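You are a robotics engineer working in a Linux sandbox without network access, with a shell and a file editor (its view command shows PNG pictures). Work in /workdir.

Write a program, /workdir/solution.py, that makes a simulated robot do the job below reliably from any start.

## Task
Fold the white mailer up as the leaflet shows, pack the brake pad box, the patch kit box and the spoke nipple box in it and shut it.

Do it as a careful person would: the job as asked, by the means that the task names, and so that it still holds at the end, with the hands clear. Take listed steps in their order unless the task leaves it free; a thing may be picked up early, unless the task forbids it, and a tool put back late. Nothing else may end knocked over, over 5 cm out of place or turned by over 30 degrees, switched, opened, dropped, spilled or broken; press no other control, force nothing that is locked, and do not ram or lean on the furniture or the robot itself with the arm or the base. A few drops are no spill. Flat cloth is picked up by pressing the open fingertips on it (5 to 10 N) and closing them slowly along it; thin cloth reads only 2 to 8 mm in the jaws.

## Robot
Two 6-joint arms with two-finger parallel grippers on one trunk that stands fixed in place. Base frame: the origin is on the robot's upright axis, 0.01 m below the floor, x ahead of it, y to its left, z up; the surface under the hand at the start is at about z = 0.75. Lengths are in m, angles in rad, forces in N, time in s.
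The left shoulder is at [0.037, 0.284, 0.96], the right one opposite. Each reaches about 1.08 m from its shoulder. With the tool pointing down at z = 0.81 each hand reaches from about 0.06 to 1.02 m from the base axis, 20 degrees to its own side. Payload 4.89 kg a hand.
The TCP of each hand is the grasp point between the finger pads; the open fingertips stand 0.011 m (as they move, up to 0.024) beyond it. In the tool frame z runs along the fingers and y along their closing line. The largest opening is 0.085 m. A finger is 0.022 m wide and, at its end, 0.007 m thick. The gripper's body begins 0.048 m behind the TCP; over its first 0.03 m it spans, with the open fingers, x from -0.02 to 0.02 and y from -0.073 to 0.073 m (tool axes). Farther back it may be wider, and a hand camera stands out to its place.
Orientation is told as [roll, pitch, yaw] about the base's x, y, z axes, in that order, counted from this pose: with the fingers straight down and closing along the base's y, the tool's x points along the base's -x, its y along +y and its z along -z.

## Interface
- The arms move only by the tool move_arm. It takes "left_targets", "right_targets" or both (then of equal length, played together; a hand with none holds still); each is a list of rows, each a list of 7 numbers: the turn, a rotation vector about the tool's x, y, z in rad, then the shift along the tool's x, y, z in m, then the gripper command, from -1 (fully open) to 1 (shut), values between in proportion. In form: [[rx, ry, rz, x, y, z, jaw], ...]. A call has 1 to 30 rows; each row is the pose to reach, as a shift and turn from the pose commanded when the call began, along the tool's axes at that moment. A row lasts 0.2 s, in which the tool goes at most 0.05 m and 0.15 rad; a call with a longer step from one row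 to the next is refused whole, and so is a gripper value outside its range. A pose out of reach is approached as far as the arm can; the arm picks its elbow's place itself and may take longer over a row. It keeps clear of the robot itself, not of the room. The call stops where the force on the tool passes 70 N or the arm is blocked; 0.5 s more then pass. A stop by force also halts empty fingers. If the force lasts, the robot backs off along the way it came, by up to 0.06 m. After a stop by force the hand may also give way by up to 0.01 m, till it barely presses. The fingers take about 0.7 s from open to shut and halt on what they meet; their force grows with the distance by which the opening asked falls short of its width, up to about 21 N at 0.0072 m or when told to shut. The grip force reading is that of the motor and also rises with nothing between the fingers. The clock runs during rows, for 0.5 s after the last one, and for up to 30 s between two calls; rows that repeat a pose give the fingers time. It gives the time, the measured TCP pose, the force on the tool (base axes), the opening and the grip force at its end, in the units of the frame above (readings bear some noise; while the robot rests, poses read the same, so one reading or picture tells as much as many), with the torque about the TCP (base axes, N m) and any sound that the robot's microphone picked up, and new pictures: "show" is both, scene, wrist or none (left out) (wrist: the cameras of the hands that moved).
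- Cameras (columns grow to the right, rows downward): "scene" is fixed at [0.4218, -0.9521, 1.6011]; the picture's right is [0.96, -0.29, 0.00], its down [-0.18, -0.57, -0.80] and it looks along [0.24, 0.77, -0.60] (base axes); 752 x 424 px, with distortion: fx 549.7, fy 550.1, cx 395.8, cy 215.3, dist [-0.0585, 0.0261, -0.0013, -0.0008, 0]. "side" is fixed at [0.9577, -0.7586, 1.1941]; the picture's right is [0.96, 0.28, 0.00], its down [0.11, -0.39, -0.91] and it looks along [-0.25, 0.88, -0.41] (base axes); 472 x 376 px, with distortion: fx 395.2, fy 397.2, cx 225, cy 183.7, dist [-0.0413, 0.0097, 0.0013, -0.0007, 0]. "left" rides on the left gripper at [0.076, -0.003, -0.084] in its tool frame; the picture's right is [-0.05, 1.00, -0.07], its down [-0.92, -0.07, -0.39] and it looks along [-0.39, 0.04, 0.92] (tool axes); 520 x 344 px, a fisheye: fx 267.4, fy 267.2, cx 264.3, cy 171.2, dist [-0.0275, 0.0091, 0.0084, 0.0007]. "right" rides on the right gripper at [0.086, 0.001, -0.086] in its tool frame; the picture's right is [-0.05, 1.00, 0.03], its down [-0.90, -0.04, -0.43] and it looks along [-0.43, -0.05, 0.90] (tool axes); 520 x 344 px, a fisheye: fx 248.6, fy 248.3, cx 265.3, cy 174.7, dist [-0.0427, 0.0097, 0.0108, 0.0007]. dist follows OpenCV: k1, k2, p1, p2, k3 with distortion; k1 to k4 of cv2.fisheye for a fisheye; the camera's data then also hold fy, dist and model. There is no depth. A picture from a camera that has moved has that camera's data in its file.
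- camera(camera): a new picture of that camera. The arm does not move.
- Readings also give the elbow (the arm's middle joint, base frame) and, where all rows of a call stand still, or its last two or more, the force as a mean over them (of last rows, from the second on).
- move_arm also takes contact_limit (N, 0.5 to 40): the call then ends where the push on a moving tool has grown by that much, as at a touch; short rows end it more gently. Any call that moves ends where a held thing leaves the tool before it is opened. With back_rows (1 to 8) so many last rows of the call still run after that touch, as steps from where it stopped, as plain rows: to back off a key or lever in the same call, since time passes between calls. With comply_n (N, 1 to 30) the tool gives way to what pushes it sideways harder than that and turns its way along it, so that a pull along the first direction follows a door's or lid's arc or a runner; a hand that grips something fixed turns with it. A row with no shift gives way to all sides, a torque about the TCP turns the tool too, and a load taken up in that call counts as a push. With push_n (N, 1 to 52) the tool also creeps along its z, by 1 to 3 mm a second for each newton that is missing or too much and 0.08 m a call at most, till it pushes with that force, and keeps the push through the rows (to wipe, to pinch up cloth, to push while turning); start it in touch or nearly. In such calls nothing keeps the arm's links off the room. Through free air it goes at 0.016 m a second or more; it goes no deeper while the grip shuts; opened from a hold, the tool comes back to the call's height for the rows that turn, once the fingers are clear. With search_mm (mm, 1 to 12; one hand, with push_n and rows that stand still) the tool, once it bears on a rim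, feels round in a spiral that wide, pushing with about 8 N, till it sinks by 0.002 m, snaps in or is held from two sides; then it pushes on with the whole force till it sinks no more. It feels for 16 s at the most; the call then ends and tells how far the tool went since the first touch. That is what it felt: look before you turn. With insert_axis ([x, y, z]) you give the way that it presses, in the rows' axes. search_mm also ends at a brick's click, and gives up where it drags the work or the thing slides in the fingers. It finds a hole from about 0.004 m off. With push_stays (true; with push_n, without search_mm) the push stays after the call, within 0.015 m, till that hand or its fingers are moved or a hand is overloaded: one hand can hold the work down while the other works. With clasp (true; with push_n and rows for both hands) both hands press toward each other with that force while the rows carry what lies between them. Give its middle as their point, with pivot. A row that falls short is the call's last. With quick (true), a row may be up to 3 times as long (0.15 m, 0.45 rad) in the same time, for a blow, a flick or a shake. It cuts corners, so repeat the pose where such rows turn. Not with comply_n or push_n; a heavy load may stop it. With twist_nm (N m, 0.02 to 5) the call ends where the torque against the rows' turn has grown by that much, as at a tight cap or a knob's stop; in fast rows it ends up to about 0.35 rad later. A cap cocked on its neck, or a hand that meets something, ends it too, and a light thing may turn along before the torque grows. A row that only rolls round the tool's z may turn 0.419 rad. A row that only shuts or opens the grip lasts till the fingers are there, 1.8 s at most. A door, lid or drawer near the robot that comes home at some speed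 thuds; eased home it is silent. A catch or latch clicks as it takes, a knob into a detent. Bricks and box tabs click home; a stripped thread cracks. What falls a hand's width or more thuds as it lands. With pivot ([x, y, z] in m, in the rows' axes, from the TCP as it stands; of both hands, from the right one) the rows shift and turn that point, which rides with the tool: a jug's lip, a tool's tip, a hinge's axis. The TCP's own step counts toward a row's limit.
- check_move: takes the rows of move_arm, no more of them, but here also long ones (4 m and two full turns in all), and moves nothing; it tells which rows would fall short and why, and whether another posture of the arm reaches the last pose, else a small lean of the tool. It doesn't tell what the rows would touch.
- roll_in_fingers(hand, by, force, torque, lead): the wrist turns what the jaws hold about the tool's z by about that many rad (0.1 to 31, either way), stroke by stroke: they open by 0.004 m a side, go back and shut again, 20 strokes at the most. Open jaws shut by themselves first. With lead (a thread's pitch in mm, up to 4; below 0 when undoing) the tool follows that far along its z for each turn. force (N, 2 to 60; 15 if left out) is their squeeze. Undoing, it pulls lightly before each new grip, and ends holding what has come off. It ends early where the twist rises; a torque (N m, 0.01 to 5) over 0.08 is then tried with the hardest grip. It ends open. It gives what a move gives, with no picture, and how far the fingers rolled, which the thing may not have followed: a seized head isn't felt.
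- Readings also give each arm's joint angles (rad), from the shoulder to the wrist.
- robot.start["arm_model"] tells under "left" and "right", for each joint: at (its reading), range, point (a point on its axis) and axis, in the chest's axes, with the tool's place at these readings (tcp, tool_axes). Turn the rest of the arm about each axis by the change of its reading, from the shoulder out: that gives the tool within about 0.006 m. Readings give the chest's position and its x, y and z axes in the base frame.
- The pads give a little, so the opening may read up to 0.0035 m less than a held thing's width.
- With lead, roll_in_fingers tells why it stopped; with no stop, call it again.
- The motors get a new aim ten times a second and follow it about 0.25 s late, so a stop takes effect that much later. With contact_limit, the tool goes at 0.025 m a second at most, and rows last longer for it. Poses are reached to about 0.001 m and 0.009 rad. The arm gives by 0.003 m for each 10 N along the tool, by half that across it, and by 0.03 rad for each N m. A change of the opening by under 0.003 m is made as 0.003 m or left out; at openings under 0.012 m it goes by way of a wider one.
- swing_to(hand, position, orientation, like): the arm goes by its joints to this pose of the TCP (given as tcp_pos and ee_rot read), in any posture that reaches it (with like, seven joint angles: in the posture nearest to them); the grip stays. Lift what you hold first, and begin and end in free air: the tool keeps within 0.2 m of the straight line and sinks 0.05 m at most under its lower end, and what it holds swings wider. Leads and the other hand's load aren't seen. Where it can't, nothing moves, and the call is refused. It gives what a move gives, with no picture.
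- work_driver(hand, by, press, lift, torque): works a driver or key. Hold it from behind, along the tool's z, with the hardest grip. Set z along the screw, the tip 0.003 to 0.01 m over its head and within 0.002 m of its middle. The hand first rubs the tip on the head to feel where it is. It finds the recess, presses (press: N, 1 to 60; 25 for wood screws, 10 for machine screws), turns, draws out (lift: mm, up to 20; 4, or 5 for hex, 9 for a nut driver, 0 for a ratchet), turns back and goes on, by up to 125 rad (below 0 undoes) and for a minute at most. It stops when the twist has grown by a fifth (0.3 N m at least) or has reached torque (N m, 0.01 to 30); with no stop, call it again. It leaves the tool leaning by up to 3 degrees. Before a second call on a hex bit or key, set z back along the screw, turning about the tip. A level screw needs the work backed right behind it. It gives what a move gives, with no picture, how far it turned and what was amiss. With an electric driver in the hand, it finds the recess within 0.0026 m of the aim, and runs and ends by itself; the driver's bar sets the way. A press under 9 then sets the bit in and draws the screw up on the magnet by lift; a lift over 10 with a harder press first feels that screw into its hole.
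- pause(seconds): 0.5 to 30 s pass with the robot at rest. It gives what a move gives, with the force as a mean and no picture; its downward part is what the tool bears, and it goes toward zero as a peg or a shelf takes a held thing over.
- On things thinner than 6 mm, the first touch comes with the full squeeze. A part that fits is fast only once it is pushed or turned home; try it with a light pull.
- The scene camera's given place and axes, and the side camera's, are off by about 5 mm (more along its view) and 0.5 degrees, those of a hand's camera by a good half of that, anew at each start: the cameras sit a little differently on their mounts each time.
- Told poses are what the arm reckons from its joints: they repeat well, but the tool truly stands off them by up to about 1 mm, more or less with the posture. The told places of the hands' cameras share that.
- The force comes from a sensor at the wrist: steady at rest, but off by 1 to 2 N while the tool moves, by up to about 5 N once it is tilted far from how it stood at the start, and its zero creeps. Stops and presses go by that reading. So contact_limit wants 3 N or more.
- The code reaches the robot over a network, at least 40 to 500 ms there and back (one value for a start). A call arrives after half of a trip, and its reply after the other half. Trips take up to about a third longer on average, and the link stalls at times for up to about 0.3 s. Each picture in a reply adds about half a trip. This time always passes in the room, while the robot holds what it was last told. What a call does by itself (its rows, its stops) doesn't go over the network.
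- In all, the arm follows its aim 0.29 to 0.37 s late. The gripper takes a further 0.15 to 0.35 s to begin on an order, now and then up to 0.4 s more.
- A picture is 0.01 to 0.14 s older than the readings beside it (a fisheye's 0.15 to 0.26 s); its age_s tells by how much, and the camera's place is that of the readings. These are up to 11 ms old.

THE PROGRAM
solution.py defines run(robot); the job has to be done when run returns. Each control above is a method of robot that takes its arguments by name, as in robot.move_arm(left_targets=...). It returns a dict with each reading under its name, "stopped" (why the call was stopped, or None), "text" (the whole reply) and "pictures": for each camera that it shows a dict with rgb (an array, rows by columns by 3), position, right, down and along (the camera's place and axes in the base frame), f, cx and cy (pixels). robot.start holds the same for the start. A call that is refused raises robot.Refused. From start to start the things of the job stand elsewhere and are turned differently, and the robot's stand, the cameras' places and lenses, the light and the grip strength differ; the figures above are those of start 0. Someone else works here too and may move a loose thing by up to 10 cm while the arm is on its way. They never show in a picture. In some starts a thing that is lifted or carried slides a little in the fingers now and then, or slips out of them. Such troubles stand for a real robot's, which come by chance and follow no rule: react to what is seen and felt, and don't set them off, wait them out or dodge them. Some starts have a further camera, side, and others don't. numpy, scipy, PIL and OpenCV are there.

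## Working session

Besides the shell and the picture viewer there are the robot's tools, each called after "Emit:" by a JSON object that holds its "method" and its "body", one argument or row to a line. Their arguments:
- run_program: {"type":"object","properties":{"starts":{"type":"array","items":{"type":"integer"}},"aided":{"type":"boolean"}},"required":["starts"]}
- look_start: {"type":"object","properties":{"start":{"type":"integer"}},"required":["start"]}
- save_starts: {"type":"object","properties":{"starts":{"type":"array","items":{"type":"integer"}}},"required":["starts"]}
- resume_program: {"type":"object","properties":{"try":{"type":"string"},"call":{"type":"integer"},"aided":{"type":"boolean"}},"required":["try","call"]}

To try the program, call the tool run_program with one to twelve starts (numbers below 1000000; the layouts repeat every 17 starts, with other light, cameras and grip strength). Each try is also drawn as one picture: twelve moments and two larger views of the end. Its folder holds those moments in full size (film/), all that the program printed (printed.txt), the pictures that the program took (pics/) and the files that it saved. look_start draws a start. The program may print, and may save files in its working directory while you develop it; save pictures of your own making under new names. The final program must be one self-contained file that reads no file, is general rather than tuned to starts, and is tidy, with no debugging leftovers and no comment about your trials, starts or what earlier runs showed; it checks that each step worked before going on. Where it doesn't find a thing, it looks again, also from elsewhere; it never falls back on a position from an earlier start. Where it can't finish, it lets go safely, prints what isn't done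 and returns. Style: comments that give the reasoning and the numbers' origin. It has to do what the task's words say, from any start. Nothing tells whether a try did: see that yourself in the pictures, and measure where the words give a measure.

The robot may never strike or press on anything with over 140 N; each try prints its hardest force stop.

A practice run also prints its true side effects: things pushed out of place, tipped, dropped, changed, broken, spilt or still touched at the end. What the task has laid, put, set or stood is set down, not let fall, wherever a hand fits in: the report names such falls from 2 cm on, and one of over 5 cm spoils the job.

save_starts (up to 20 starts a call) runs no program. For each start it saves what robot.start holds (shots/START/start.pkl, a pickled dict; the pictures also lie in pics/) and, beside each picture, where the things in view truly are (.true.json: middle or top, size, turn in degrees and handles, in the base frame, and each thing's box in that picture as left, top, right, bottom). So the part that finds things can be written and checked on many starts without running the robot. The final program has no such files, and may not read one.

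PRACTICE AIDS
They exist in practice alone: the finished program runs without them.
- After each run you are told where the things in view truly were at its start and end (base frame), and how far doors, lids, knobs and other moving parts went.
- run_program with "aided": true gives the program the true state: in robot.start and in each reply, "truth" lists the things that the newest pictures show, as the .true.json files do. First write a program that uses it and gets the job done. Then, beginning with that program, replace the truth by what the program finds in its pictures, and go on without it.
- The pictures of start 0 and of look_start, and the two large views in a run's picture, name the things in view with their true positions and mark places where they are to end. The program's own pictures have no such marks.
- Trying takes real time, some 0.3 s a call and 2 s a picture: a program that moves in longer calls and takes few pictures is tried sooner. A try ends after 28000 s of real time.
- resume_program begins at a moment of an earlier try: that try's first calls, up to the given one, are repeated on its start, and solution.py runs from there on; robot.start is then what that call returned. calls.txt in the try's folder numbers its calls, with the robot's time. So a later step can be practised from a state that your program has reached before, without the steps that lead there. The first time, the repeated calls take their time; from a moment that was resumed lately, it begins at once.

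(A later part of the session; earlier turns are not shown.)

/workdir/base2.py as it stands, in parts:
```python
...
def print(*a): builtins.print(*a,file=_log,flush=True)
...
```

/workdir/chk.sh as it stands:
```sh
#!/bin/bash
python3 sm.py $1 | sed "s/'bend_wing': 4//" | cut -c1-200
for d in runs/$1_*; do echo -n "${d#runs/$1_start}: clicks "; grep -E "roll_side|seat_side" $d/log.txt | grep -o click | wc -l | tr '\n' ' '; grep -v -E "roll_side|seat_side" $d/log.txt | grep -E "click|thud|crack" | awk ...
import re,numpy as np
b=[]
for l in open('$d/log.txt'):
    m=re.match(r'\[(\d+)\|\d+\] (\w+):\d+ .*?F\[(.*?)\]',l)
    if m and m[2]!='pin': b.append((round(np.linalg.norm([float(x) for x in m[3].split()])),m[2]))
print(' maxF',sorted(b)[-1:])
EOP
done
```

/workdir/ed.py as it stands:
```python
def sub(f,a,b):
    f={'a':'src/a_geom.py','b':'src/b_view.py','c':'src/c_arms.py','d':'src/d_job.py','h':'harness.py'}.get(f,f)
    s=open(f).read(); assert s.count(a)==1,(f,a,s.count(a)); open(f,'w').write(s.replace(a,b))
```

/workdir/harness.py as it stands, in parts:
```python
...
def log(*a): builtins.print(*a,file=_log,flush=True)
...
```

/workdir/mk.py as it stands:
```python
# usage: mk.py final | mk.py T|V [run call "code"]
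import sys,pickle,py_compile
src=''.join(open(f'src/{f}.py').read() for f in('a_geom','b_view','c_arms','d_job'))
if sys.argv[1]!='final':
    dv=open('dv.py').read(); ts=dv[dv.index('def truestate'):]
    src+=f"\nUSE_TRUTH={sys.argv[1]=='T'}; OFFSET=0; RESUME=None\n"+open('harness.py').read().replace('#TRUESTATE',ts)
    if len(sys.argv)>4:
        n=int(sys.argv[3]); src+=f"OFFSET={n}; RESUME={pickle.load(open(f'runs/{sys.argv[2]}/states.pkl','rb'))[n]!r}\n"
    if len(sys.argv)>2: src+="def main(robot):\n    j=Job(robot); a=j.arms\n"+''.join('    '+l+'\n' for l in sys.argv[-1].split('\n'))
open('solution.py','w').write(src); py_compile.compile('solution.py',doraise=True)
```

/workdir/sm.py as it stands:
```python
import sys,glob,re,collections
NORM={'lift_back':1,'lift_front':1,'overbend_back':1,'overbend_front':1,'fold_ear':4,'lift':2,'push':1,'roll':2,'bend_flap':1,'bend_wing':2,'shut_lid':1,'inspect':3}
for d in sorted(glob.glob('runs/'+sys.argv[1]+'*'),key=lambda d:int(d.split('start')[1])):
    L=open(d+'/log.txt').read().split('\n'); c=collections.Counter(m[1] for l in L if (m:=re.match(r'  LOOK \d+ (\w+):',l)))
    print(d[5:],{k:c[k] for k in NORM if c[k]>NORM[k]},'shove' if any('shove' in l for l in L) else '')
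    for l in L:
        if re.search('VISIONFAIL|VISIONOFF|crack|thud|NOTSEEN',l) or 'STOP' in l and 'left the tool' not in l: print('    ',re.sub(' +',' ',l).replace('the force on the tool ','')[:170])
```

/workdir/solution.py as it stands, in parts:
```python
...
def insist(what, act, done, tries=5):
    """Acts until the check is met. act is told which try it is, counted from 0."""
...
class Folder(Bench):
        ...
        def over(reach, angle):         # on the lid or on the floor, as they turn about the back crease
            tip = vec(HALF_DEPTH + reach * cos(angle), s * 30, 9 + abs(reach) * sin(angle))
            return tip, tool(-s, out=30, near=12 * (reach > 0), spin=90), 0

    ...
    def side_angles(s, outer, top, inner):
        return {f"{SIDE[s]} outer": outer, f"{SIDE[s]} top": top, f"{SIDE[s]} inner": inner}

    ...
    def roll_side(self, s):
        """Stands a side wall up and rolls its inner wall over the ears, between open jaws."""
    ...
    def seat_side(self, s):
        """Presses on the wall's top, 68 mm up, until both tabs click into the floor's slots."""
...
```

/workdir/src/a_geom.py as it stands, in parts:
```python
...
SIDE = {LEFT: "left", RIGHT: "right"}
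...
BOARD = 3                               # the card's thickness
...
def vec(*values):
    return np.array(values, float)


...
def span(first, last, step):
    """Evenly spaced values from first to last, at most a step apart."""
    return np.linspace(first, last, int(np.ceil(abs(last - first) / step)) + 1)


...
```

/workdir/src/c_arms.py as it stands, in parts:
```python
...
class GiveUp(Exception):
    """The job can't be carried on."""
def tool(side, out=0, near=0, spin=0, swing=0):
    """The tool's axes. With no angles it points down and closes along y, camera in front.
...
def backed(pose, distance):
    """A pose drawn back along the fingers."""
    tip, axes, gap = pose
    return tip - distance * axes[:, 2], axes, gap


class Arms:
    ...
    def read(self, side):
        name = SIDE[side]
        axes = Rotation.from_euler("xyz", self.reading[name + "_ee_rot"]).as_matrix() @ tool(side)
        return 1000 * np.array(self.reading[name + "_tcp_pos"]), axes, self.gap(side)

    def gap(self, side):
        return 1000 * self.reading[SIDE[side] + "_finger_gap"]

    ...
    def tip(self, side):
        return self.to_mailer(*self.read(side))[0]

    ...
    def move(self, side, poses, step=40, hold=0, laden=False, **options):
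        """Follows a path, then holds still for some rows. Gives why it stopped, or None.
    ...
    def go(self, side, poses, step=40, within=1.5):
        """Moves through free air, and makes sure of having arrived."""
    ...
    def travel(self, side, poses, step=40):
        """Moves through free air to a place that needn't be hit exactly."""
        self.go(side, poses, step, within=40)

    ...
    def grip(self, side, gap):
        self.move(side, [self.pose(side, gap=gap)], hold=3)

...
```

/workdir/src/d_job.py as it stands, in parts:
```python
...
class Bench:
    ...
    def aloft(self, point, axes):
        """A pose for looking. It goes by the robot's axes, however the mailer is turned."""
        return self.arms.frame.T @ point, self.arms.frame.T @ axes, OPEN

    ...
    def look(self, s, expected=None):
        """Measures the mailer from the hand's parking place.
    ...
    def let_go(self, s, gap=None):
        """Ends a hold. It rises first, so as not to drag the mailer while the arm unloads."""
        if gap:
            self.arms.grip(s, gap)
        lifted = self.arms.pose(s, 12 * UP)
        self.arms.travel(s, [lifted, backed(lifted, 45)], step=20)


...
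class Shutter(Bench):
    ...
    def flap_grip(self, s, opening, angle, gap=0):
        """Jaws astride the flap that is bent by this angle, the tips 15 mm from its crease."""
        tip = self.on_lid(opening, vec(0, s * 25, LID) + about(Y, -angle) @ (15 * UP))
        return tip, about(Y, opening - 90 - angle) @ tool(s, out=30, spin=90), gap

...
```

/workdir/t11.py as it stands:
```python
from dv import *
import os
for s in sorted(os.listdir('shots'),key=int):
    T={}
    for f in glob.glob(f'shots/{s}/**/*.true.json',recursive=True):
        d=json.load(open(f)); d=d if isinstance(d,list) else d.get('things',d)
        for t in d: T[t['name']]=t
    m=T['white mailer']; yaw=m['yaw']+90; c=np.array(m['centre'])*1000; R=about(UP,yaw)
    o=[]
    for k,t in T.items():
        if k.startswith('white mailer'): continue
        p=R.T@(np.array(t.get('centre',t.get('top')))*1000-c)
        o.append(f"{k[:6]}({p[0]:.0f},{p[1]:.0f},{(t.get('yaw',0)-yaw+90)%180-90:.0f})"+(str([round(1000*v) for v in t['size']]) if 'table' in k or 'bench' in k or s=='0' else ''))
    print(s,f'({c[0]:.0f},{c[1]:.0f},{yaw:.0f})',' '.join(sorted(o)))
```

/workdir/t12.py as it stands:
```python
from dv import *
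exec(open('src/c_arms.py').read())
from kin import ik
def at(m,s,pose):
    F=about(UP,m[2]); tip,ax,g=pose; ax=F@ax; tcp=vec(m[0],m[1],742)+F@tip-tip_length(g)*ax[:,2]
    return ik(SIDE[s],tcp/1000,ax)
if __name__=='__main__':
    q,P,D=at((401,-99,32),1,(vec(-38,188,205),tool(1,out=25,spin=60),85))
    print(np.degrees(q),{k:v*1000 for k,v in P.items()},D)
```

```bash
cd /workdir && sed -n 1,60p kin.py; python3 t11.py | cut -c1-22 | tr '\n' ' '
```

```text
import numpy as np
def ik(h,p,R):
    """UR posture of the start. returns q(6), points (shoulder, elbow, P4out, P4, W), reach"""
    s=1 if h=='right' else -1
    B=np.array([.06,-.42*s,.96]); z=R[:,2]; W=p-.242*z
    d=W-B; r=np.hypot(d[0],d[1]); a=np.arctan2(d[1],d[0])-s*np.arcsin(min(1,.127/r))
    e=np.array([np.cos(a),np.sin(a),0]); n=s*np.array([-e[1],e[0],0]); k=np.array([0,0,1.])
    a5=-(z@k)*e+(z@e)*k; a5/=np.linalg.norm(a5)
    q5=np.arccos(np.clip(z@n,-1,1))
    P4=W-.1*a5; u=(P4-B)@e; v=(P4-B)@k; D=np.hypot(u,v)
    q3=np.arccos(np.clip((D*D-.425**2-.392**2)/(2*.425*.392),-1,1))
    q2=np.arctan2(u,v)-np.arctan2(.392*np.sin(q3),.425+.392*np.cos(q3))
    q4=q2+q3+np.arctan2(a5@k,a5@e)
    x0=-a5; q6=s*np.arctan2(np.cross(x0,R[:,0])@z,x0@R[:,0])
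    El=B+.425*(np.sin(q2)*e+np.cos(q2)*k)
    return np.array([s*a,q2,q3,q4,q5,q6]),dict(S=B+.138*n,E2=El+.138*n,E=El,P3=P4-.127*n,P4=P4,W=W),D
if __name__=='__main__':
    from scipy.spatial.transform import Rotation as Rot
    R0=np.diag([-1.,1,-1])
    print(ik('left',np.array([0.4997, 0.0412, 1.0702]),Rot.from_euler('xyz',[0.009, -1.166, -1.583]).as_matrix()@R0)[0],[0.051, 0.072, 2.126, 2.309, 0.408, -1.452])
    print(ik('right',np.array([0.4997, -0.1497, 0.9498]),Rot.from_euler('xyz',[0.0, -0.003, -1.566]).as_matrix()@R0)[0],[0.29, 0.131, 1.944, 2.075, 1.574, 1.855])
    print(ik('right',np.array([0.8118,0.0304,0.8295]),Rot.from_euler('xyz',[0,10,15],degrees=True).as_matrix()@R0)[2])
0 (609,14,15) brake (3 1 (626,3,-14) brake (2 2 (648,1,-10) brake (- 3 (581,47,-3) brake (1 4 (434,-68,-18) brake  5 (646,-29,-19) brake  6 (734,70,-17) brake ( 7 (395,-101,32) brake  8 (704,60,-9) brake (1 9 (372,-33,-4) brake ( 10 (377,22,36) brake ( 11 (602,-2,10) brake ( 12 (605,-47,35) brake  13 (432,57,-15) brake  14 (733,-20,-4) brake  15 (422,-29,-3) brake  16 (600,-4,-9) brake ( 17 (609,14,15) brake ( 18 (626,3,-14) brake ( 23 (734,70,-17) brake  27 (377,22,36) brake ( 34 (609,14,15) brake ( 40 (734,70,-17) brake  44 (377,22,36) brake ( 1006 (581,47,-3) brake 1010 (395,-101,32) bra 50007 (377,22,36) brak 
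```

```bash
cd /workdir && cat > t25.py <<'E'
from t12 import *
L=[(609,14),(434,-68),(734,70),(395,-101),(372,-33),(377,22),(432,57),(733,-20),(520,0)]
for name,P in (('park',lambda s:(vec(-40,s*200,190),tool(s,out=25,spin=60),85)),('old',lambda s:(vec(-40,s*150,260),tool(s,out=10,spin=30),85)),('new',lambda s:(vec(-10,s*110,280),tool(s,out=15,spin=80),85))):
  print(name)
  for m in L:
    o=''
    for s in SIDE:
        q,pts,D=at((*m,0),s,P(s)); o+=f' {np.degrees(q).round()} D{D:.2f}'
    print(m,o)
E
python3 t25.py
```

```text
park
(609, 14)  [ -3.  10. 113. 122.  65. -63.] D0.45 [  0.  11. 112. 124.  65. -60.] D0.46
(434, -68)  [  9.  -8. 134. 130.  65. -50.] D0.32 [-14. -18. 137. 113.  66. -76.] D0.30
(734, 70)  [ -8.  24.  93. 114.  65. -68.] D0.56 [  5.  28.  89. 120.  65. -54.] D0.58
(395, -101)  [ 16. -10. 136. 133.  66. -43.] D0.31 [-23. -26. 141. 104.  67. -85.] D0.28
(372, -33)  [  4. -22. 142. 122.  65. -56.] D0.27 [-10. -28. 143. 110.  65. -71.] D0.26
(377, 22)  [ -8. -26. 143. 113.  65. -68.] D0.26 [  2. -22. 142. 121.  65. -58.] D0.27
(432, 57)  [-13. -18. 137. 114.  66. -74.] D0.30 [  7. -10. 134. 128.  65. -52.] D0.32
(733, -20)  [  1.  26.  92. 118.  65. -59.] D0.57 [ -3.  25.  93. 116.  65. -63.] D0.56
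(520, 0)  [ -2.  -1. 126. 124.  65. -62.] D0.38 [ -2.  -1. 126. 124.  65. -62.] D0.38
old
(609, 14)  [  9.   9. 101. 111.  80. -21.] D0.52 [ 12.  11.  99. 112.  80. -18.] D0.53
(434, -68)  [ 25.  -5. 116. 115.  81.  -5.] D0.43 [  5. -17. 125. 108.  80. -25.] D0.38
(734, 70)  [  3.  22.  83. 106.  80. -27.] D0.61 [ 15.  29.  74. 105.  80. -15.] D0.65
(395, -101)  [ 31.  -6. 117. 116.  81.   2.] D0.43 [ -0. -26. 130. 103.  80. -30.] D0.35
(372, -33)  [ 24. -16. 125. 113.  81.  -6.] D0.38 [ 13. -24. 129. 108.  80. -17.] D0.35
(377, 22)  [ 15. -22. 128. 109.  80. -15.] D0.36 [ 22. -17. 125. 112.  81.  -8.] D0.38
(432, 57)  [  7. -17. 124. 109.  80. -23.] D0.38 [ 24.  -7. 117. 115.  81.  -6.] D0.43
(733, -20)  [ 10.  26.  78. 106.  80. -19.] D0.64 [  7.  24.  80. 106.  80. -23.] D0.62
(520, 0)  [ 13.  -1. 112. 113.  80. -17.] D0.46 [ 13.  -1. 112. 113.  80. -17.] D0.46
new
(609, 14)  [ 11.  13.  94. 110.  75. -69.] D0.56 [ 13.  15.  92. 110.  75. -66.] D0.57
(434, -68)  [ 25.  -1. 110. 116.  76. -54.] D0.47 [  8. -12. 119. 109.  75. -72.] D0.41
(734, 70)  [  4.  27.  75. 102.  75. -76.] D0.65 [ 15.  34.  64. 102.  76. -64.] D0.69
(395, -101)  [ 31.  -1. 111. 118.  77. -48.] D0.46 [  3. -20. 124. 105.  75. -77.] D0.38
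(372, -33)  [ 25. -11. 119. 115.  76. -55.] D0.41 [ 15. -18. 124. 110.  76. -65.] D0.39
(377, 22)  [ 16. -16. 123. 111.  76. -63.] D0.39 [ 23. -12. 120. 114.  76. -56.] D0.41
(432, 57)  [  9. -12. 119. 109.  75. -70.] D0.42 [ 24.  -2. 111. 116.  76. -55.] D0.46
(733, -20)  [ 12.  31.  69. 103.  75. -68.] D0.67 [  8.  29.  72. 103.  75. -71.] D0.66
(520, 0)  [ 14.   3. 105. 112.  75. -65.] D0.50 [ 14.   3. 105. 112.  75. -65.] D0.50
```

```bash
cd /workdir && python3 - <<'E'
from ed import sub
sub('d','''        if fit is None:         # look again, from higher up and from another way
            self.arms.travel(s, [self.aloft(vec(-40, s * 150, 260), tool(s, out=10, spin=30))])
''','''        # A fold comes out within 10 degrees as a rule, and a panel that is seen edge-on can be
        # mistaken. So before a surprise is believed, it is looked at from above as well.
        if fit is None or any(abs(fit[name] - state[name]) > 15 for name in ranges):
            self.arms.travel(s, [self.aloft(vec(-10, s * 110, 280), tool(s, out=15, spin=80))])
''')
sub('c','''    def press(self, side, force):''','''    def pinch(self, side):
        """Shuts the jaws, and tells whether they hold one layer of card."""
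        self.grip(side, 0)
        return abs(self.gap(side) - BOARD) < 2

    def press(self, side, force):''')
sub('d','''        tip, axes = vec(-57, s * 22, 38), tool(s, out=35, spin=90)
        if np.linalg.norm(self.arms.tip(s) - tip) < 5:
            return
        self.arms.go(s, [backed((tip, axes, 40), 90)], within=5)
        self.arms.go(s, [(tip, axes, 40)])
        self.arms.grip(s, 0)
        # Card that is clamped between a hard pinch and the table chatters, so lift it a little.
        self.arms.move(s, [(tip + vec(0.7, 0, 1.5), axes, 0)], hold=1)
''','''        arms, tip, axes = self.arms, vec(-57, s * 22, 38), tool(s, out=35, spin=90)
        if np.linalg.norm(arms.tip(s) - tip) < 5:
            return
        for _ in range(3):
            arms.go(s, [backed((tip, axes, 40), 90)], within=5)
            arms.go(s, [(tip, axes, 40)])
            if arms.pinch(s):
                # Card that is clamped between a hard pinch and the table chatters, so lift it a little.
                arms.move(s, [(tip + vec(0.7, 0, 1.5), axes, 0)], hold=1)
                return
            self.let_go(s, 40)
            self.look(s, {"front": (40, self.mailer["front"], 100)})
        raise GiveUp("taking hold of the front wall didn't work")
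''')
sub('d','''        arms.grip(s, 0)
        arms.move(s, [self.flap_grip(s, opening + (128 - opening) * a / 120, a)
                      for a in span(self.mailer["flap"], 120, 7)], hold=3)
        arms.move(s, [self.flap_grip(s, 128 - 38 * k, 120 - 54 * k) for k in span(0, 1, 0.12)])
''','''        if arms.pinch(s):
            arms.move(s, [self.flap_grip(s, opening + (128 - opening) * a / 120, a)
                          for a in span(self.mailer["flap"], 120, 7)], hold=3)
            arms.move(s, [self.flap_grip(s, 128 - 38 * k, 120 - 54 * k) for k in span(0, 1, 0.12)])
''')
E
python3 mk.py V 081_start591216 347 "j.shut()"; grep -n "hold_front" runs/081_start591216/log.txt | head -5
```

```text
70:[81|236] hold_front:832 r[-57.5 -73.8 111.6] F[0.2 0.7 2.2] g40.5/0   
71:[82|238] hold_front:833 r[-57.4 -21.9  37.9] F[-0.   0.7  2.5] g40.5/0   
72:[83|239] hold_front:834 r[-57.1 -21.8  37.4] F[0.2 0.7 1.7] g2.7/37 F=90 B=84  
73:[84|241] hold_front:836 r[-56.1 -22.3  39.2] F[0.  1.3 2.4] g2.7/37 white=[1 2 3]0/1  
93:[104|296] hold_front:832 l[-57.2  74.  110.5] F[-1.2 -1.5  1.7] g40.5/0   
```

Emit:
{"method": "resume_program", "body": {
  "try": "081_start591216",
  "call": 347,
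  "aided": true
}}

```text
start 591216: the program ran to its end; ended at 1017 s after 85 calls; force stops 0; side effects: none; picture: runs/082_start591216/film.png
truly, at the start (base frame, m): white mailer middle [0.395, -0.101, 0.744], turned -58.0 degrees; brake pad box middle [0.42, 0.211, 0.75], turned -86.0 degrees; white mailer inside top [0.398, -0.099, 0.745], turned -58.0 degrees; patch kit box middle [0.381, -0.386, 0.751], turned -85.0 degrees; spoke nipple box middle [0.473, -0.386, 0.75], turned -131.0 degrees; white mailer lid middle [0.544, -0.008, 0.744], turned to -0.0 degrees (shut 90.0, open 0.0); white mailer tuck flap middle [0.615, 0.037, 0.744], turned to -0.0 degrees (shut 90.0, open 0.0); white mailer left lid wing middle [0.488, 0.082, 0.744], turned to 0.0 degrees (shut 90.0, open 0.0); white mailer back wall middle [0.47, -0.054, 0.744], turned to -0.0 degrees (shut 90.0, open 0.0); white mailer right lid wing middle [0.601, -0.098, 0.744], turned to 0.0 degrees (shut 90.0, open 0.0); white mailer left back ear middle [0.408, 0.043, 0.744], turned to 0.0 degrees (shut 90.0, open 0.0); white mailer right back ear middle [0.53, -0.152, 0.744], turned to 0.0 degrees (shut 90.0, open 0.0); orange t-shirt middle [0.565, -0.674, 0.772], its own corners (two of the hem, then the upper outer ends) [[0.49, -0.644, 0.744], [0.55, -0.701, 0.747], [0.543, -0.757, 0.743], [0.521, -0.579, 0.743]], the middle of its top edge [0.659, -0.71, 0.751], 18% lying open; mailer leaflet middle [0.826, -0.138, 0.875], turned -98.0 degrees; white mailer left outer wall middle [0.328, 0.006, 0.744], turned to -0.0 degrees (shut 90.0, open 0.0); white mailer right inner wall middle [0.499, -0.268, 0.744], turned to 0.0 degrees (shut 90.0, open 0.0)
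truly, at the end (base frame, m): white mailer middle [0.522, -0.078, 0.744], turned -90.0 degrees; brake pad box middle [0.525, -0.027, 0.753], turned 0.0 degrees; white mailer inside top [0.526, -0.078, 0.745], turned -90.0 degrees; patch kit box middle [0.525, -0.133, 0.754], turned 180.0 degrees; spoke nipple box middle [0.526, -0.078, 0.753], turned 180.0 degrees; white mailer right wall top middle [0.522, -0.168, 0.809], turned to 93.7 degrees (shut 90.0, open 0.0); white mailer left wall top middle [0.523, 0.013, 0.809], turned to 88.6 degrees (shut 90.0, open 0.0); white mailer right front ear middle [0.49, -0.167, 0.775], turned to 89.5 degrees (shut 90.0, open 0.0); white mailer left front ear middle [0.491, 0.013, 0.775], turned to 89.5 degrees (shut 90.0, open 0.0); white mailer right outer wall middle [0.522, -0.171, 0.777], turned to 89.6 degrees (shut 90.0, open 0.0); white mailer left outer wall middle [0.523, 0.016, 0.777], turned to 89.6 degrees (shut 90.0, open 0.0); white mailer right lid wing middle [0.523, -0.159, 0.783], turned to 91.5 degrees (shut 90.0, open 0.0); white mailer left lid wing middle [0.524, 0.005, 0.783], turned to 89.1 degrees (shut 90.0, open 0.0); white mailer right inner wall middle [0.522, -0.164, 0.776], turned to 85.7 degrees (shut 90.0, open 0.0); white mailer left inner wall middle [0.523, 0.009, 0.777], turned to 90.7 degrees (shut 90.0, open 0.0); white mailer right back ear middle [0.553, -0.168, 0.775], turned to 89.5 degrees (shut 90.0, open 0.0)
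truly, parts that move: white mailer lid turns from 90 (shut) to 0 (open) degrees: -0 at the start, -56.6 to 91.5 on the way, 91.5 at the end; white mailer tuck flap turns from 90 (shut) to 0 (open) degrees: -0 at the start, -0.8 to 117.6 on the way, 88.1 at the end; white mailer left lid wing turns from 90 (shut) to 0 (open) degrees: 0 at the start, -0.2 to 163 on the way, 89.1 at the end; white mailer back wall turns from 90 (shut) to 0 (open) degrees: -0 at the start, -0 to 92.4 on the way, 90.9 at the end; white mailer right lid wing turns from 90 (shut) to 0 (open) degrees: 0 at the start, -1.1 to 163.8 on the way, 91.5 at the end; white mailer left back ear turns from 90 (shut) to 0 (open) degrees: 0 at the start, -24.8 to 155.1 on the way, 89.5 at the end; white mailer right back ear turns from 90 (shut) to 0 (open) degrees: 0 at the start, -24.8 to 158.1 on the way, 89.5 at the end; white mailer left outer wall turns from 90 (shut) to 0 (open) degrees: -0 at the start, -0.6 to 90.4 on the way, 89.6 at the end
```

```bash
cd /workdir && grep -E "LOOK|bend_flap" runs/082_start591216/log.txt | cut -c1-150; ./chk.sh 081 | cut -c1-200; grep -E "LOOK.*(roll|lift:)" runs/081_start530417/log.txt runs/081_start419218/log.txt | cut -c1-220
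```

```text
  LOOK 354 shut:1549 0s q0.36 Lid=-4 d[ 0.   0.7 -0.2] ERR[-0.7  0.3 -0.2] lfE:93/90 rT:88/94
[355|821] bend_flap:1425 l[ 76.8  62.7 254.9] F[-1.3 -0.5  1.4] g39.6/0   
[356|823] bend_flap:1426 l[ 69.5  25.1 190.9] F[-1.  -1.   1.1] g39.6/0   
[358|830] bend_flap:1428 l[108.8  25.8 157.8] F[-4.2 -7.6 10.3] g2.7/37 Lid=-33 T=118  
[359|833] bend_flap:1430 l[ 43.3  25.8 182.3] F[-3.5 -5.3  7.3] g2.7/36 Lid=1 T=66  
[360|835] bend_flap:1431 l[ 43.5  25.2 181.8] F[-4.  -4.7  4.4] g30.0/0 Lid=-3 T=63  
  LOOK 363 bend_flap:1433 1s q0.35 Lid=-3 T=65 d[0.4 0.3 0.2] ERR[-0.4  0.6  0. ] lfE:93/90 rO:92/90 rT:87/94
  LOOK 368 bend_wings:1483 1s q0.35 lW=2 d[-0.   0.  -0.1] ERR[-0.7  0.7 -0.1] lfE:93/90 rO:93/90 rT:86/94
  LOOK 374 bend_wing:1441 0s q0.34 Lid=-4 d[-0.9 -1.2  0.1] ERR[-0.6  0.  -0.4] lfE:93/90 rO:93/90 rT:86/94
  LOOK 391 bend_wing:1477 1s q0.36 Lid=-4 lW=88 d[0.2 1.1 0. ] ERR[-0.9  0.9 -0.2] lfE:93/90 rO:93/90 rT:86/94
  LOOK 393 bend_wings:1483 1s q0.35 rW=2 d[ 0.  -1.7  0.2] ERR[-0.9 -0.8  0. ] lfE:93/90 rT:86/94
  LOOK 398 bend_wing:1441 1s q0.31 Lid=-3 d[ 0.6  0.4 -0.1] ERR[-0.3 -0.  -0.1] lfE:93/90
  LOOK 414 bend_wing:1477 1s q0.36 Lid=-3 rW=91 d[ 0.3  1.  -0.2] ERR[-0.6  0.3  0.1] lfE:93/90 rT:86/94
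  LOOK 432 shut_lid:1540 1s q0.41 Lid=92 T=80 d[ 1.   0.7 -0.5] ERR[-1.   1.7 -0.1] lfE:93/90 rT:85/94
081_start13794 {} 
081_start160568 {} 
081_start301379 {} 
081_start307028 {} 
081_start391391 {} 
      SPOT 81 spoke [ 208.5 -231.2 78.2 54.2 40.8] ERR[12.9 -0.3 -0.6 -1.8 -0.2] VISIONOFF
081_start419218 {'lift': 3, } 
081_start426891 {} 
081_start530417 {'roll': 3, } 
      SPOT 81 spoke [ 205.2 -235.4 78.3 54.1 40.8] ERR[12.3 0.1 0.6 -1.9 -0.2] VISIONOFF
081_start539304 {} 
081_start591216 {'bend_flap': 2, , 'shut_lid': 5} 
      SPOT 78 spoke [ -87.8 -292.9 11. 52.2 37.7] ERR[ 9.3 -5.5 -5.2 -6.8 -5.3] VISIONOFF
081_start734200 {} 
      SPOT 89 spoke [ 211.4 -179. -61.1 50.1 39.2] ERR[10.8 3.2 6. -2.9 1.2] VISIONOFF
081_start744156 {} 
13794: clicks 4  maxF [(34, 'overbend_back')]
160568: clicks 4  maxF [(31, 'lift_front')]
301379: clicks 4  maxF [(31, 'lift_front')]
307028: clicks 4  maxF [(31, 'lift_front')]
391391: clicks 4  maxF [(32, 'lift_front')]
419218: clicks 4  maxF [(30, 'lift_front')]
426891: clicks 4  maxF [(32, 'overbend_back')]
530417: clicks 4  maxF [(42, 'seat_side')]
539304: clicks 4  maxF [(31, 'overbend_back')]
591216: clicks 4  maxF [(30, 'overbend_back')]
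734200: clicks 4  maxF [(32, 'overbend_back')]
744156: clicks 4  maxF [(32, 'lift_front')]
runs/081_start530417/log.txt:  LOOK 138 lift:1111 1s q0.40 rO=40 rT=5 rI=-4 d[0.1 0.1 0.2] ERR[0.3 0.  0. ] F:85/89 lfE:93/90 rI:-4/1
runs/081_start530417/log.txt:  LOOK 162 lift:1111 1s q0.41 lO=39 lT=7 lI=-2 d[ 0.2  0.  -0.3] ERR[-1.1  0.1 -0.3] F:83/90 lI:-2/1 rT:5/1 rI:-4/1
runs/081_start530417/log.txt:  LOOK 182 roll:1202 1s q0.34 lO=90 lT=35 lI=55 B=87 Lid=-6 d[-1.3 -0.9  0.4] ERR[-2.9 -0.6  0.2] F:85/90 lT:35/70 lI:55/109 rO:42/39 rT:6/1
runs/081_start530417/log.txt:  LOOK 194 roll:1202 1s q0.35 lO=88 lT=89 lI=87 B=88 Lid=-6 d[ 1.  0. -0.] ERR[-1.6 -0.9  0.2] F:85/90 lT:89/94 rO:42/39 rT:5/1
runs/081_start530417/log.txt:  LOOK 220 roll:1202 2s q0.33 rO=89 rT=88 rI=87 B=87 Lid=-3 d[-0.7 -0.4 -0. ] ERR[-1.4 -0.2  0.1] F:85/90 lT:90/94 lI:88/86 rT:88/93
runs/081_start419218/log.txt:  LOOK 139 lift:1111 1s q0.42 rO=38 rT=8 rI=-1 d[ 0.  -0.2  0.3] ERR[0.6 0.4 0.1] lfE:90/92 rfE:92/89
runs/081_start419218/log.txt:  LOOK 163 lift:1111 1s q0.46 lO=3 lT=0 lI=-0 d[-0.   0.6 -0. ] ERR[-0.2  0.5 -0. ] 
runs/081_start419218/log.txt:  LOOK 178 lift:1111 1s q0.42 lO=39 lT=7 lI=-3 d[-0.  -0.2 -0. ] ERR[-0.3  0.3 -0.1] lI:-3/1 rbE:84/87
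runs/081_start419218/log.txt:  LOOK 196 roll:1202 1s q0.39 lO=89 lT=86 lI=93 B=87 Lid=-3 d[ 0.2 -0.2 -0. ] ERR[-0.8  1.3 -0.1] lfE:92/90 lT:86/92 lI:93/88 rbE:83/87
runs/081_start419218/log.txt:  LOOK 218 roll:1202 1s q0.35 rO=89 rT=87 rI=87 B=87 Lid=-2 d[-0.7 -2.   0. ] ERR[0.4 0.9 0.1] Lid:-2/-5 lfE:92/90 lbE:86/90 lT:86/92 lI:93/88 rT:87/93
```

```bash
cd /workdir && W=190 ./lg 081_start530417 168 195; echo; W=190 ./lg 081_start13794 166 182
```

```text
[169] roll_side:1159 l[-3.5 245.9 54.7] F[0.1 -0.3 -0.2] g52.4/0 lO=36 
[170] roll_side:1160 l[-2.4 74.8 73.9] F[0. 0. 1.4] g52.4/0 lbE=90 lO=90 lT=75 lI=12 
[171] roll_side:1164 l[-2.6 84.2 14.7] F[-0.4 -2.2 3.2] g38.1/2 lT=99 lI=60 
[172] roll_side:1165 l[-2.8 89.2 15.4] F[0.6 -3.7 3.2] g14.3/18 lT=71 lI=104 white=[2 1 3]0/0 
[173] roll_side:1166 l[-2.8 90. 15.2] F[-1.2 -0.5 3.6] g10.8/36 lT=69 lI=109 
[174] roll_side:1168 l[-2.8 90.3 14.5] F[0.4 -0.5 -0.5] g30.4/0 white=[1 -1 3]0/0 
[175] roll_side:1173 l[-2.7 90.3 94.6] F[1.4 -0.1 -0.4] g30.4/0 
[176] seat_side:1179 l[-3.2 86.7 80.2] F[0.5 0.2 0.6] g0.0/27 
[177] seat_side:1181 l[-2.9 86.9 70.5] F[-4.9 0.6 26.4] g0.0/27 
[178] seat_side:1181 l[-2.7 86.8 70.5] F[-6.2 1. 33.4] g0.0/27 
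[179] seat_side:1181 l[-2.4 86.7 70.4] F[-8.4 2. 41.6] g0.0/26 
[180] travel:631 l[-2.7 87.2 100.6] F[0.9 0.7 -0.3] g0.0/27 
[181] travel:631 l[-40.4 200.1 190.3] F[0.4 0.8 -1.8] g85.1/0 
 LOOK 182 roll:1202 1s q0.34 lO=90 lT=35 lI=55 B=87 Lid=-6 d[-1.3 -0.9 0.4] ERR[-2.9 -0.6 0.2] F:85/90 lT:35/70 lI:55/109 rO:42/39 rT:6/1
[183] roll_side:1159 l[-3.9 79.7 60.8] F[1.1 0.1 -0.1] g52.4/0 
[184] roll_side:1160 l[-2.6 74.1 61.3] F[-0.8 0.2 -0.3] g52.4/0 
[185] roll_side:1164 l[-2.2 84.3 13.4] F[0.3 0.1 -0.1] g38.5/0 
[186] roll_side:1165 l[-2.3 89.9 14.7] F[0.8 2.6 -0.7] g9.7/8 lT=71 
[187] roll_side:1166 l[-2.3 90. 14.7] F[0.9 2.8 -0.5] g9.7/7 
[188] roll_side:1168 l[-2.2 90. 14.6] F[0.8 0.1 -0.3] g29.9/0 lT=74 lI=106 
[189] roll_side:1173 l[-2.3 90.2 94.7] F[1.1 -0. -0.7] g29.9/0 
[190] seat_side:1179 l[-3.1 86.7 80.5] F[0.4 0.6 -0.3] g0.0/29 lI=104 
[191] seat_side:1181 l[-3.2 86.2 68.1] F[-3.2 -1.2 20.4] g0.0/30 lT=95 lI=86 click, click 
[192] travel:631 l[-3.5 87.5 108.7] F[1.1 -0.6 -0.4] g0.0/30 
[193] travel:631 l[-38.3 200. 190.5] F[1. 0.3 -0.6] g85.1/0 
 LOOK 194 roll:1202 1s q0.35 lO=88 lT=89 lI=87 B=88 Lid=-6 d[1. 0. -0.] ERR[-1.6 -0.9 0.2] F:85/90 lT:89/94 rO:42/39 rT:5/1
[195] let_go:849 r[-55.1 -22.2 39.6] F[-0. -1.4 0.3] g34.8/0 

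[166] push:1125 l[51.8 110.4 139.7] F[-0.3 -0.5 0.2] g85.3/0 B=84 Lid=-4 lbE=86 
[167] travel:631 l[52. 110.1 200.4] F[0. -0.8 -0.5] g85.3/0 
[168] travel:631 l[-40.1 199.6 189.1] F[-0.3 -2.5 0. ] g85.3/0 F=88 
 LOOK 169 push:1128 1s q0.42 B=84 Lid=-7 d[-0.1 -0.3 -0.1] ERR[-0.2 0. -0.4] F:84/88 lI:-1/1 rfE:93/89 rT:7/3 rI:-3/1
[170] roll_side:1159 l[-3.1 242.8 61. ] F[-0.2 -0.3 0.1] g52.4/0 B=82 
[171] roll_side:1160 l[-3.6 74.5 73.8] F[-0.3 -0.7 1.9] g52.4/0 lbE=90 lO=90 lT=74 lI=13 
[172] roll_side:1164 l[-3.4 84.3 14.3] F[0.3 -1.3 1.8] g38.4/1 B=86 lT=98 lI=61 
[173] roll_side:1165 l[-3.5 89.5 14.3] F[0. -2.4 -0.1] g10.8/1 B=84 lT=69 lI=110 
[174] roll_side:1166 l[-2.8 89.7 14.2] F[-0.5 -1.8 0.2] g9.2/40 lT=71 
[175] roll_side:1168 l[-2.8 89.7 15.2] F[-0.1 -0.2 0. ] g30.0/0 lT=78 lI=101 
[176] roll_side:1173 l[-3.5 90.1 94.9] F[0.5 -0.2 -0.6] g30.0/0 
[177] seat_side:1179 l[-3.1 87. 80.4] F[-0.5 -0.3 -0.2] g0.0/32 
[178] seat_side:1181 l[-2.8 85.8 68. ] F[-3.8 -0.5 21.1] g0.0/31 lT=93 lI=88 click, click 
[179] travel:631 l[-3. 87.5 109.1] F[0.4 -0.2 -0.9] g0.0/31 
[180] travel:631 l[-40.5 199.3 190. ] F[-0.2 -1.8 -0.1] g84.8/0 B=88 
 LOOK 181 roll:1202 1s q0.35 lO=89 lT=87 lI=90 B=89 Lid=-8 d[-1. -1.4 0.3] ERR[-0.8 -1.3 -0.1] F:85/89 Lid:-8/-5 lT:87/92 rfE:93/89 rT:6/3
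[182] let_go:849 r[-56.5 -20.8 39.8] F[0.1 0.9 -0.2] g34.8/0 Lid=-6 
```

```bash
cd /workdir && python3 - <<'E'
import glob,re,collections
C=collections.Counter()
for f in sorted(glob.glob('runs/0[3-8]*/log.txt')):
    L=open(f).read().split('\n'); cur=None
    for l in L:
        if ' roll_side:' in l and cur is None: cur=[]
        if cur is not None:
            cur.append(l)
            if 'LOOK' in l:
                n=sum(x.count('click') for x in cur); seats=sum(' seat_side:' in x for x in cur)
                where=[x.split()[1].split(':')[0] for x in cur if 'click' in x]
                C[n,seats,tuple(where)]+=1
                if n!=2 and seats: print(f,n,seats,l[:200])
                cur=None
        elif 'click' in l: print('OUT',f,l[:160])
print(C)
E
```

```text
runs/081_start530417/log.txt 0 4   LOOK 182 roll:1202 1s q0.34 lO=90 lT=35 lI=55 B=87 Lid=-6 d[-1.3 -0.9  0.4] ERR[-2.9 -0.6  0.2] F:85/90 lT:35/70 lI:55/109 rO:42/39 rT:6/1
Counter({(2, 3, ('seat_side',)): 60, (2, 2, ('seat_side',)): 58, (2, 2, ('roll_side',)): 18, (2, 3, ('roll_side',)): 12, (0, 0, ()): 11, (2, 0, ('roll_side',)): 1, (0, 4, ()): 1})
```

```bash
cd /workdir && grep -n "heard" src/*.py harness.py chk.sh && python3 - <<'E'
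from ed import sub
sub('c','''        self.heard = ""
''','''        self.clicks = 0                                 # as many as the microphone has picked up
''')
sub('c','''self.heard += str(self.reading.get("heard") or "")''','''self.clicks += str(self.reading.get("heard")).count("click")''')
sub('d','''if arms.heard.count("click") >= 2:''','''if arms.clicks >= 2:''')
sub('d','''        """A side wall stays upright and doubled over only if its tabs hold it."""
        outer, top, inner = (self.mailer[name] for name in self.side_angles(s, 0, 0, 0))
        return outer > 85 and top + inner > 165
''','''        """Whether both tabs have clicked home, and hold the wall upright and doubled over."""
        outer, top, inner = (self.mailer[name] for name in self.side_angles(s, 0, 0, 0))
        return self.arms.clicks >= 2 and outer > 83 and top + inner > 160
''')
sub('d','''            self.arms.heard = ""
            if self.roll_side(s):
                self.seat_side(s)
            if "click" in self.arms.heard:
''','''            if self.roll_side(s):
                self.seat_side(s)
            if self.arms.clicks:
''')
sub('d','''        insist(f"rolling the {SIDE[s]} wall in"''','''        self.arms.clicks = 0
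        insist(f"rolling the {SIDE[s]} wall in"''')
sub('d','''        if top + inner < 45:
''','''        if top + inner < 45 and outer < 70:
''')
sub('d','''        else:                           # it has sprung back, and is bent over already''','''        else:                           # it is bent over already, but the tabs didn't catch''')
E
python3 mk.py V && sed -i 's/abs(fit\[name\] - state\[name\]) > 15 for name in ranges/abs(fit[name] - state[name]) > -1 for name in ranges/' solution.py && grep -c "> -1 for name" solution.py; python3 -c "
for s in (591216,724727,279166,58557,123770,909846,91285,691173,382480): print(s,s%17)"
```

```text
src/c_arms.py:52:        self.heard = ""
src/c_arms.py:121:            self.heard += str(self.reading.get("heard") or "")
src/d_job.py:523:            if arms.heard.count("click") >= 2:
src/d_job.py:536:            self.arms.heard = ""
src/d_job.py:539:            if "click" in self.arms.heard:
harness.py:39:    log(f"[{SPY.n}|{a.reading['time']:.0f}] {where()} {SIDE[s][0]}{a.tip(s)} F{a.force(s)} g{a.gap(s):.1f}/{a.reading[SIDE[s]+'_grip_force']:.0f}",SPY.changes(),a.reading.get('heard') or '',('TOUCH' if 'changed by as much' in a.reading['text'] else 'STOP '+a.reading['text'][a.reading['text'].find('stopped'):].split('\n')[0][:130]) if r else '')
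1
591216 7
724727 0
279166 9
58557 9
123770 10
909846 6
91285 12
691173 4
382480 14
```

```bash
cd /workdir && python3 -c "
import random
random.seed(83)
print([random.randrange(1000,58000)*17+l for l in (7,10,6,12,9,14,4,13)])"
```

```text
[569779, 957076, 971522, 529409, 115813, 159729, 438604, 55331]
```

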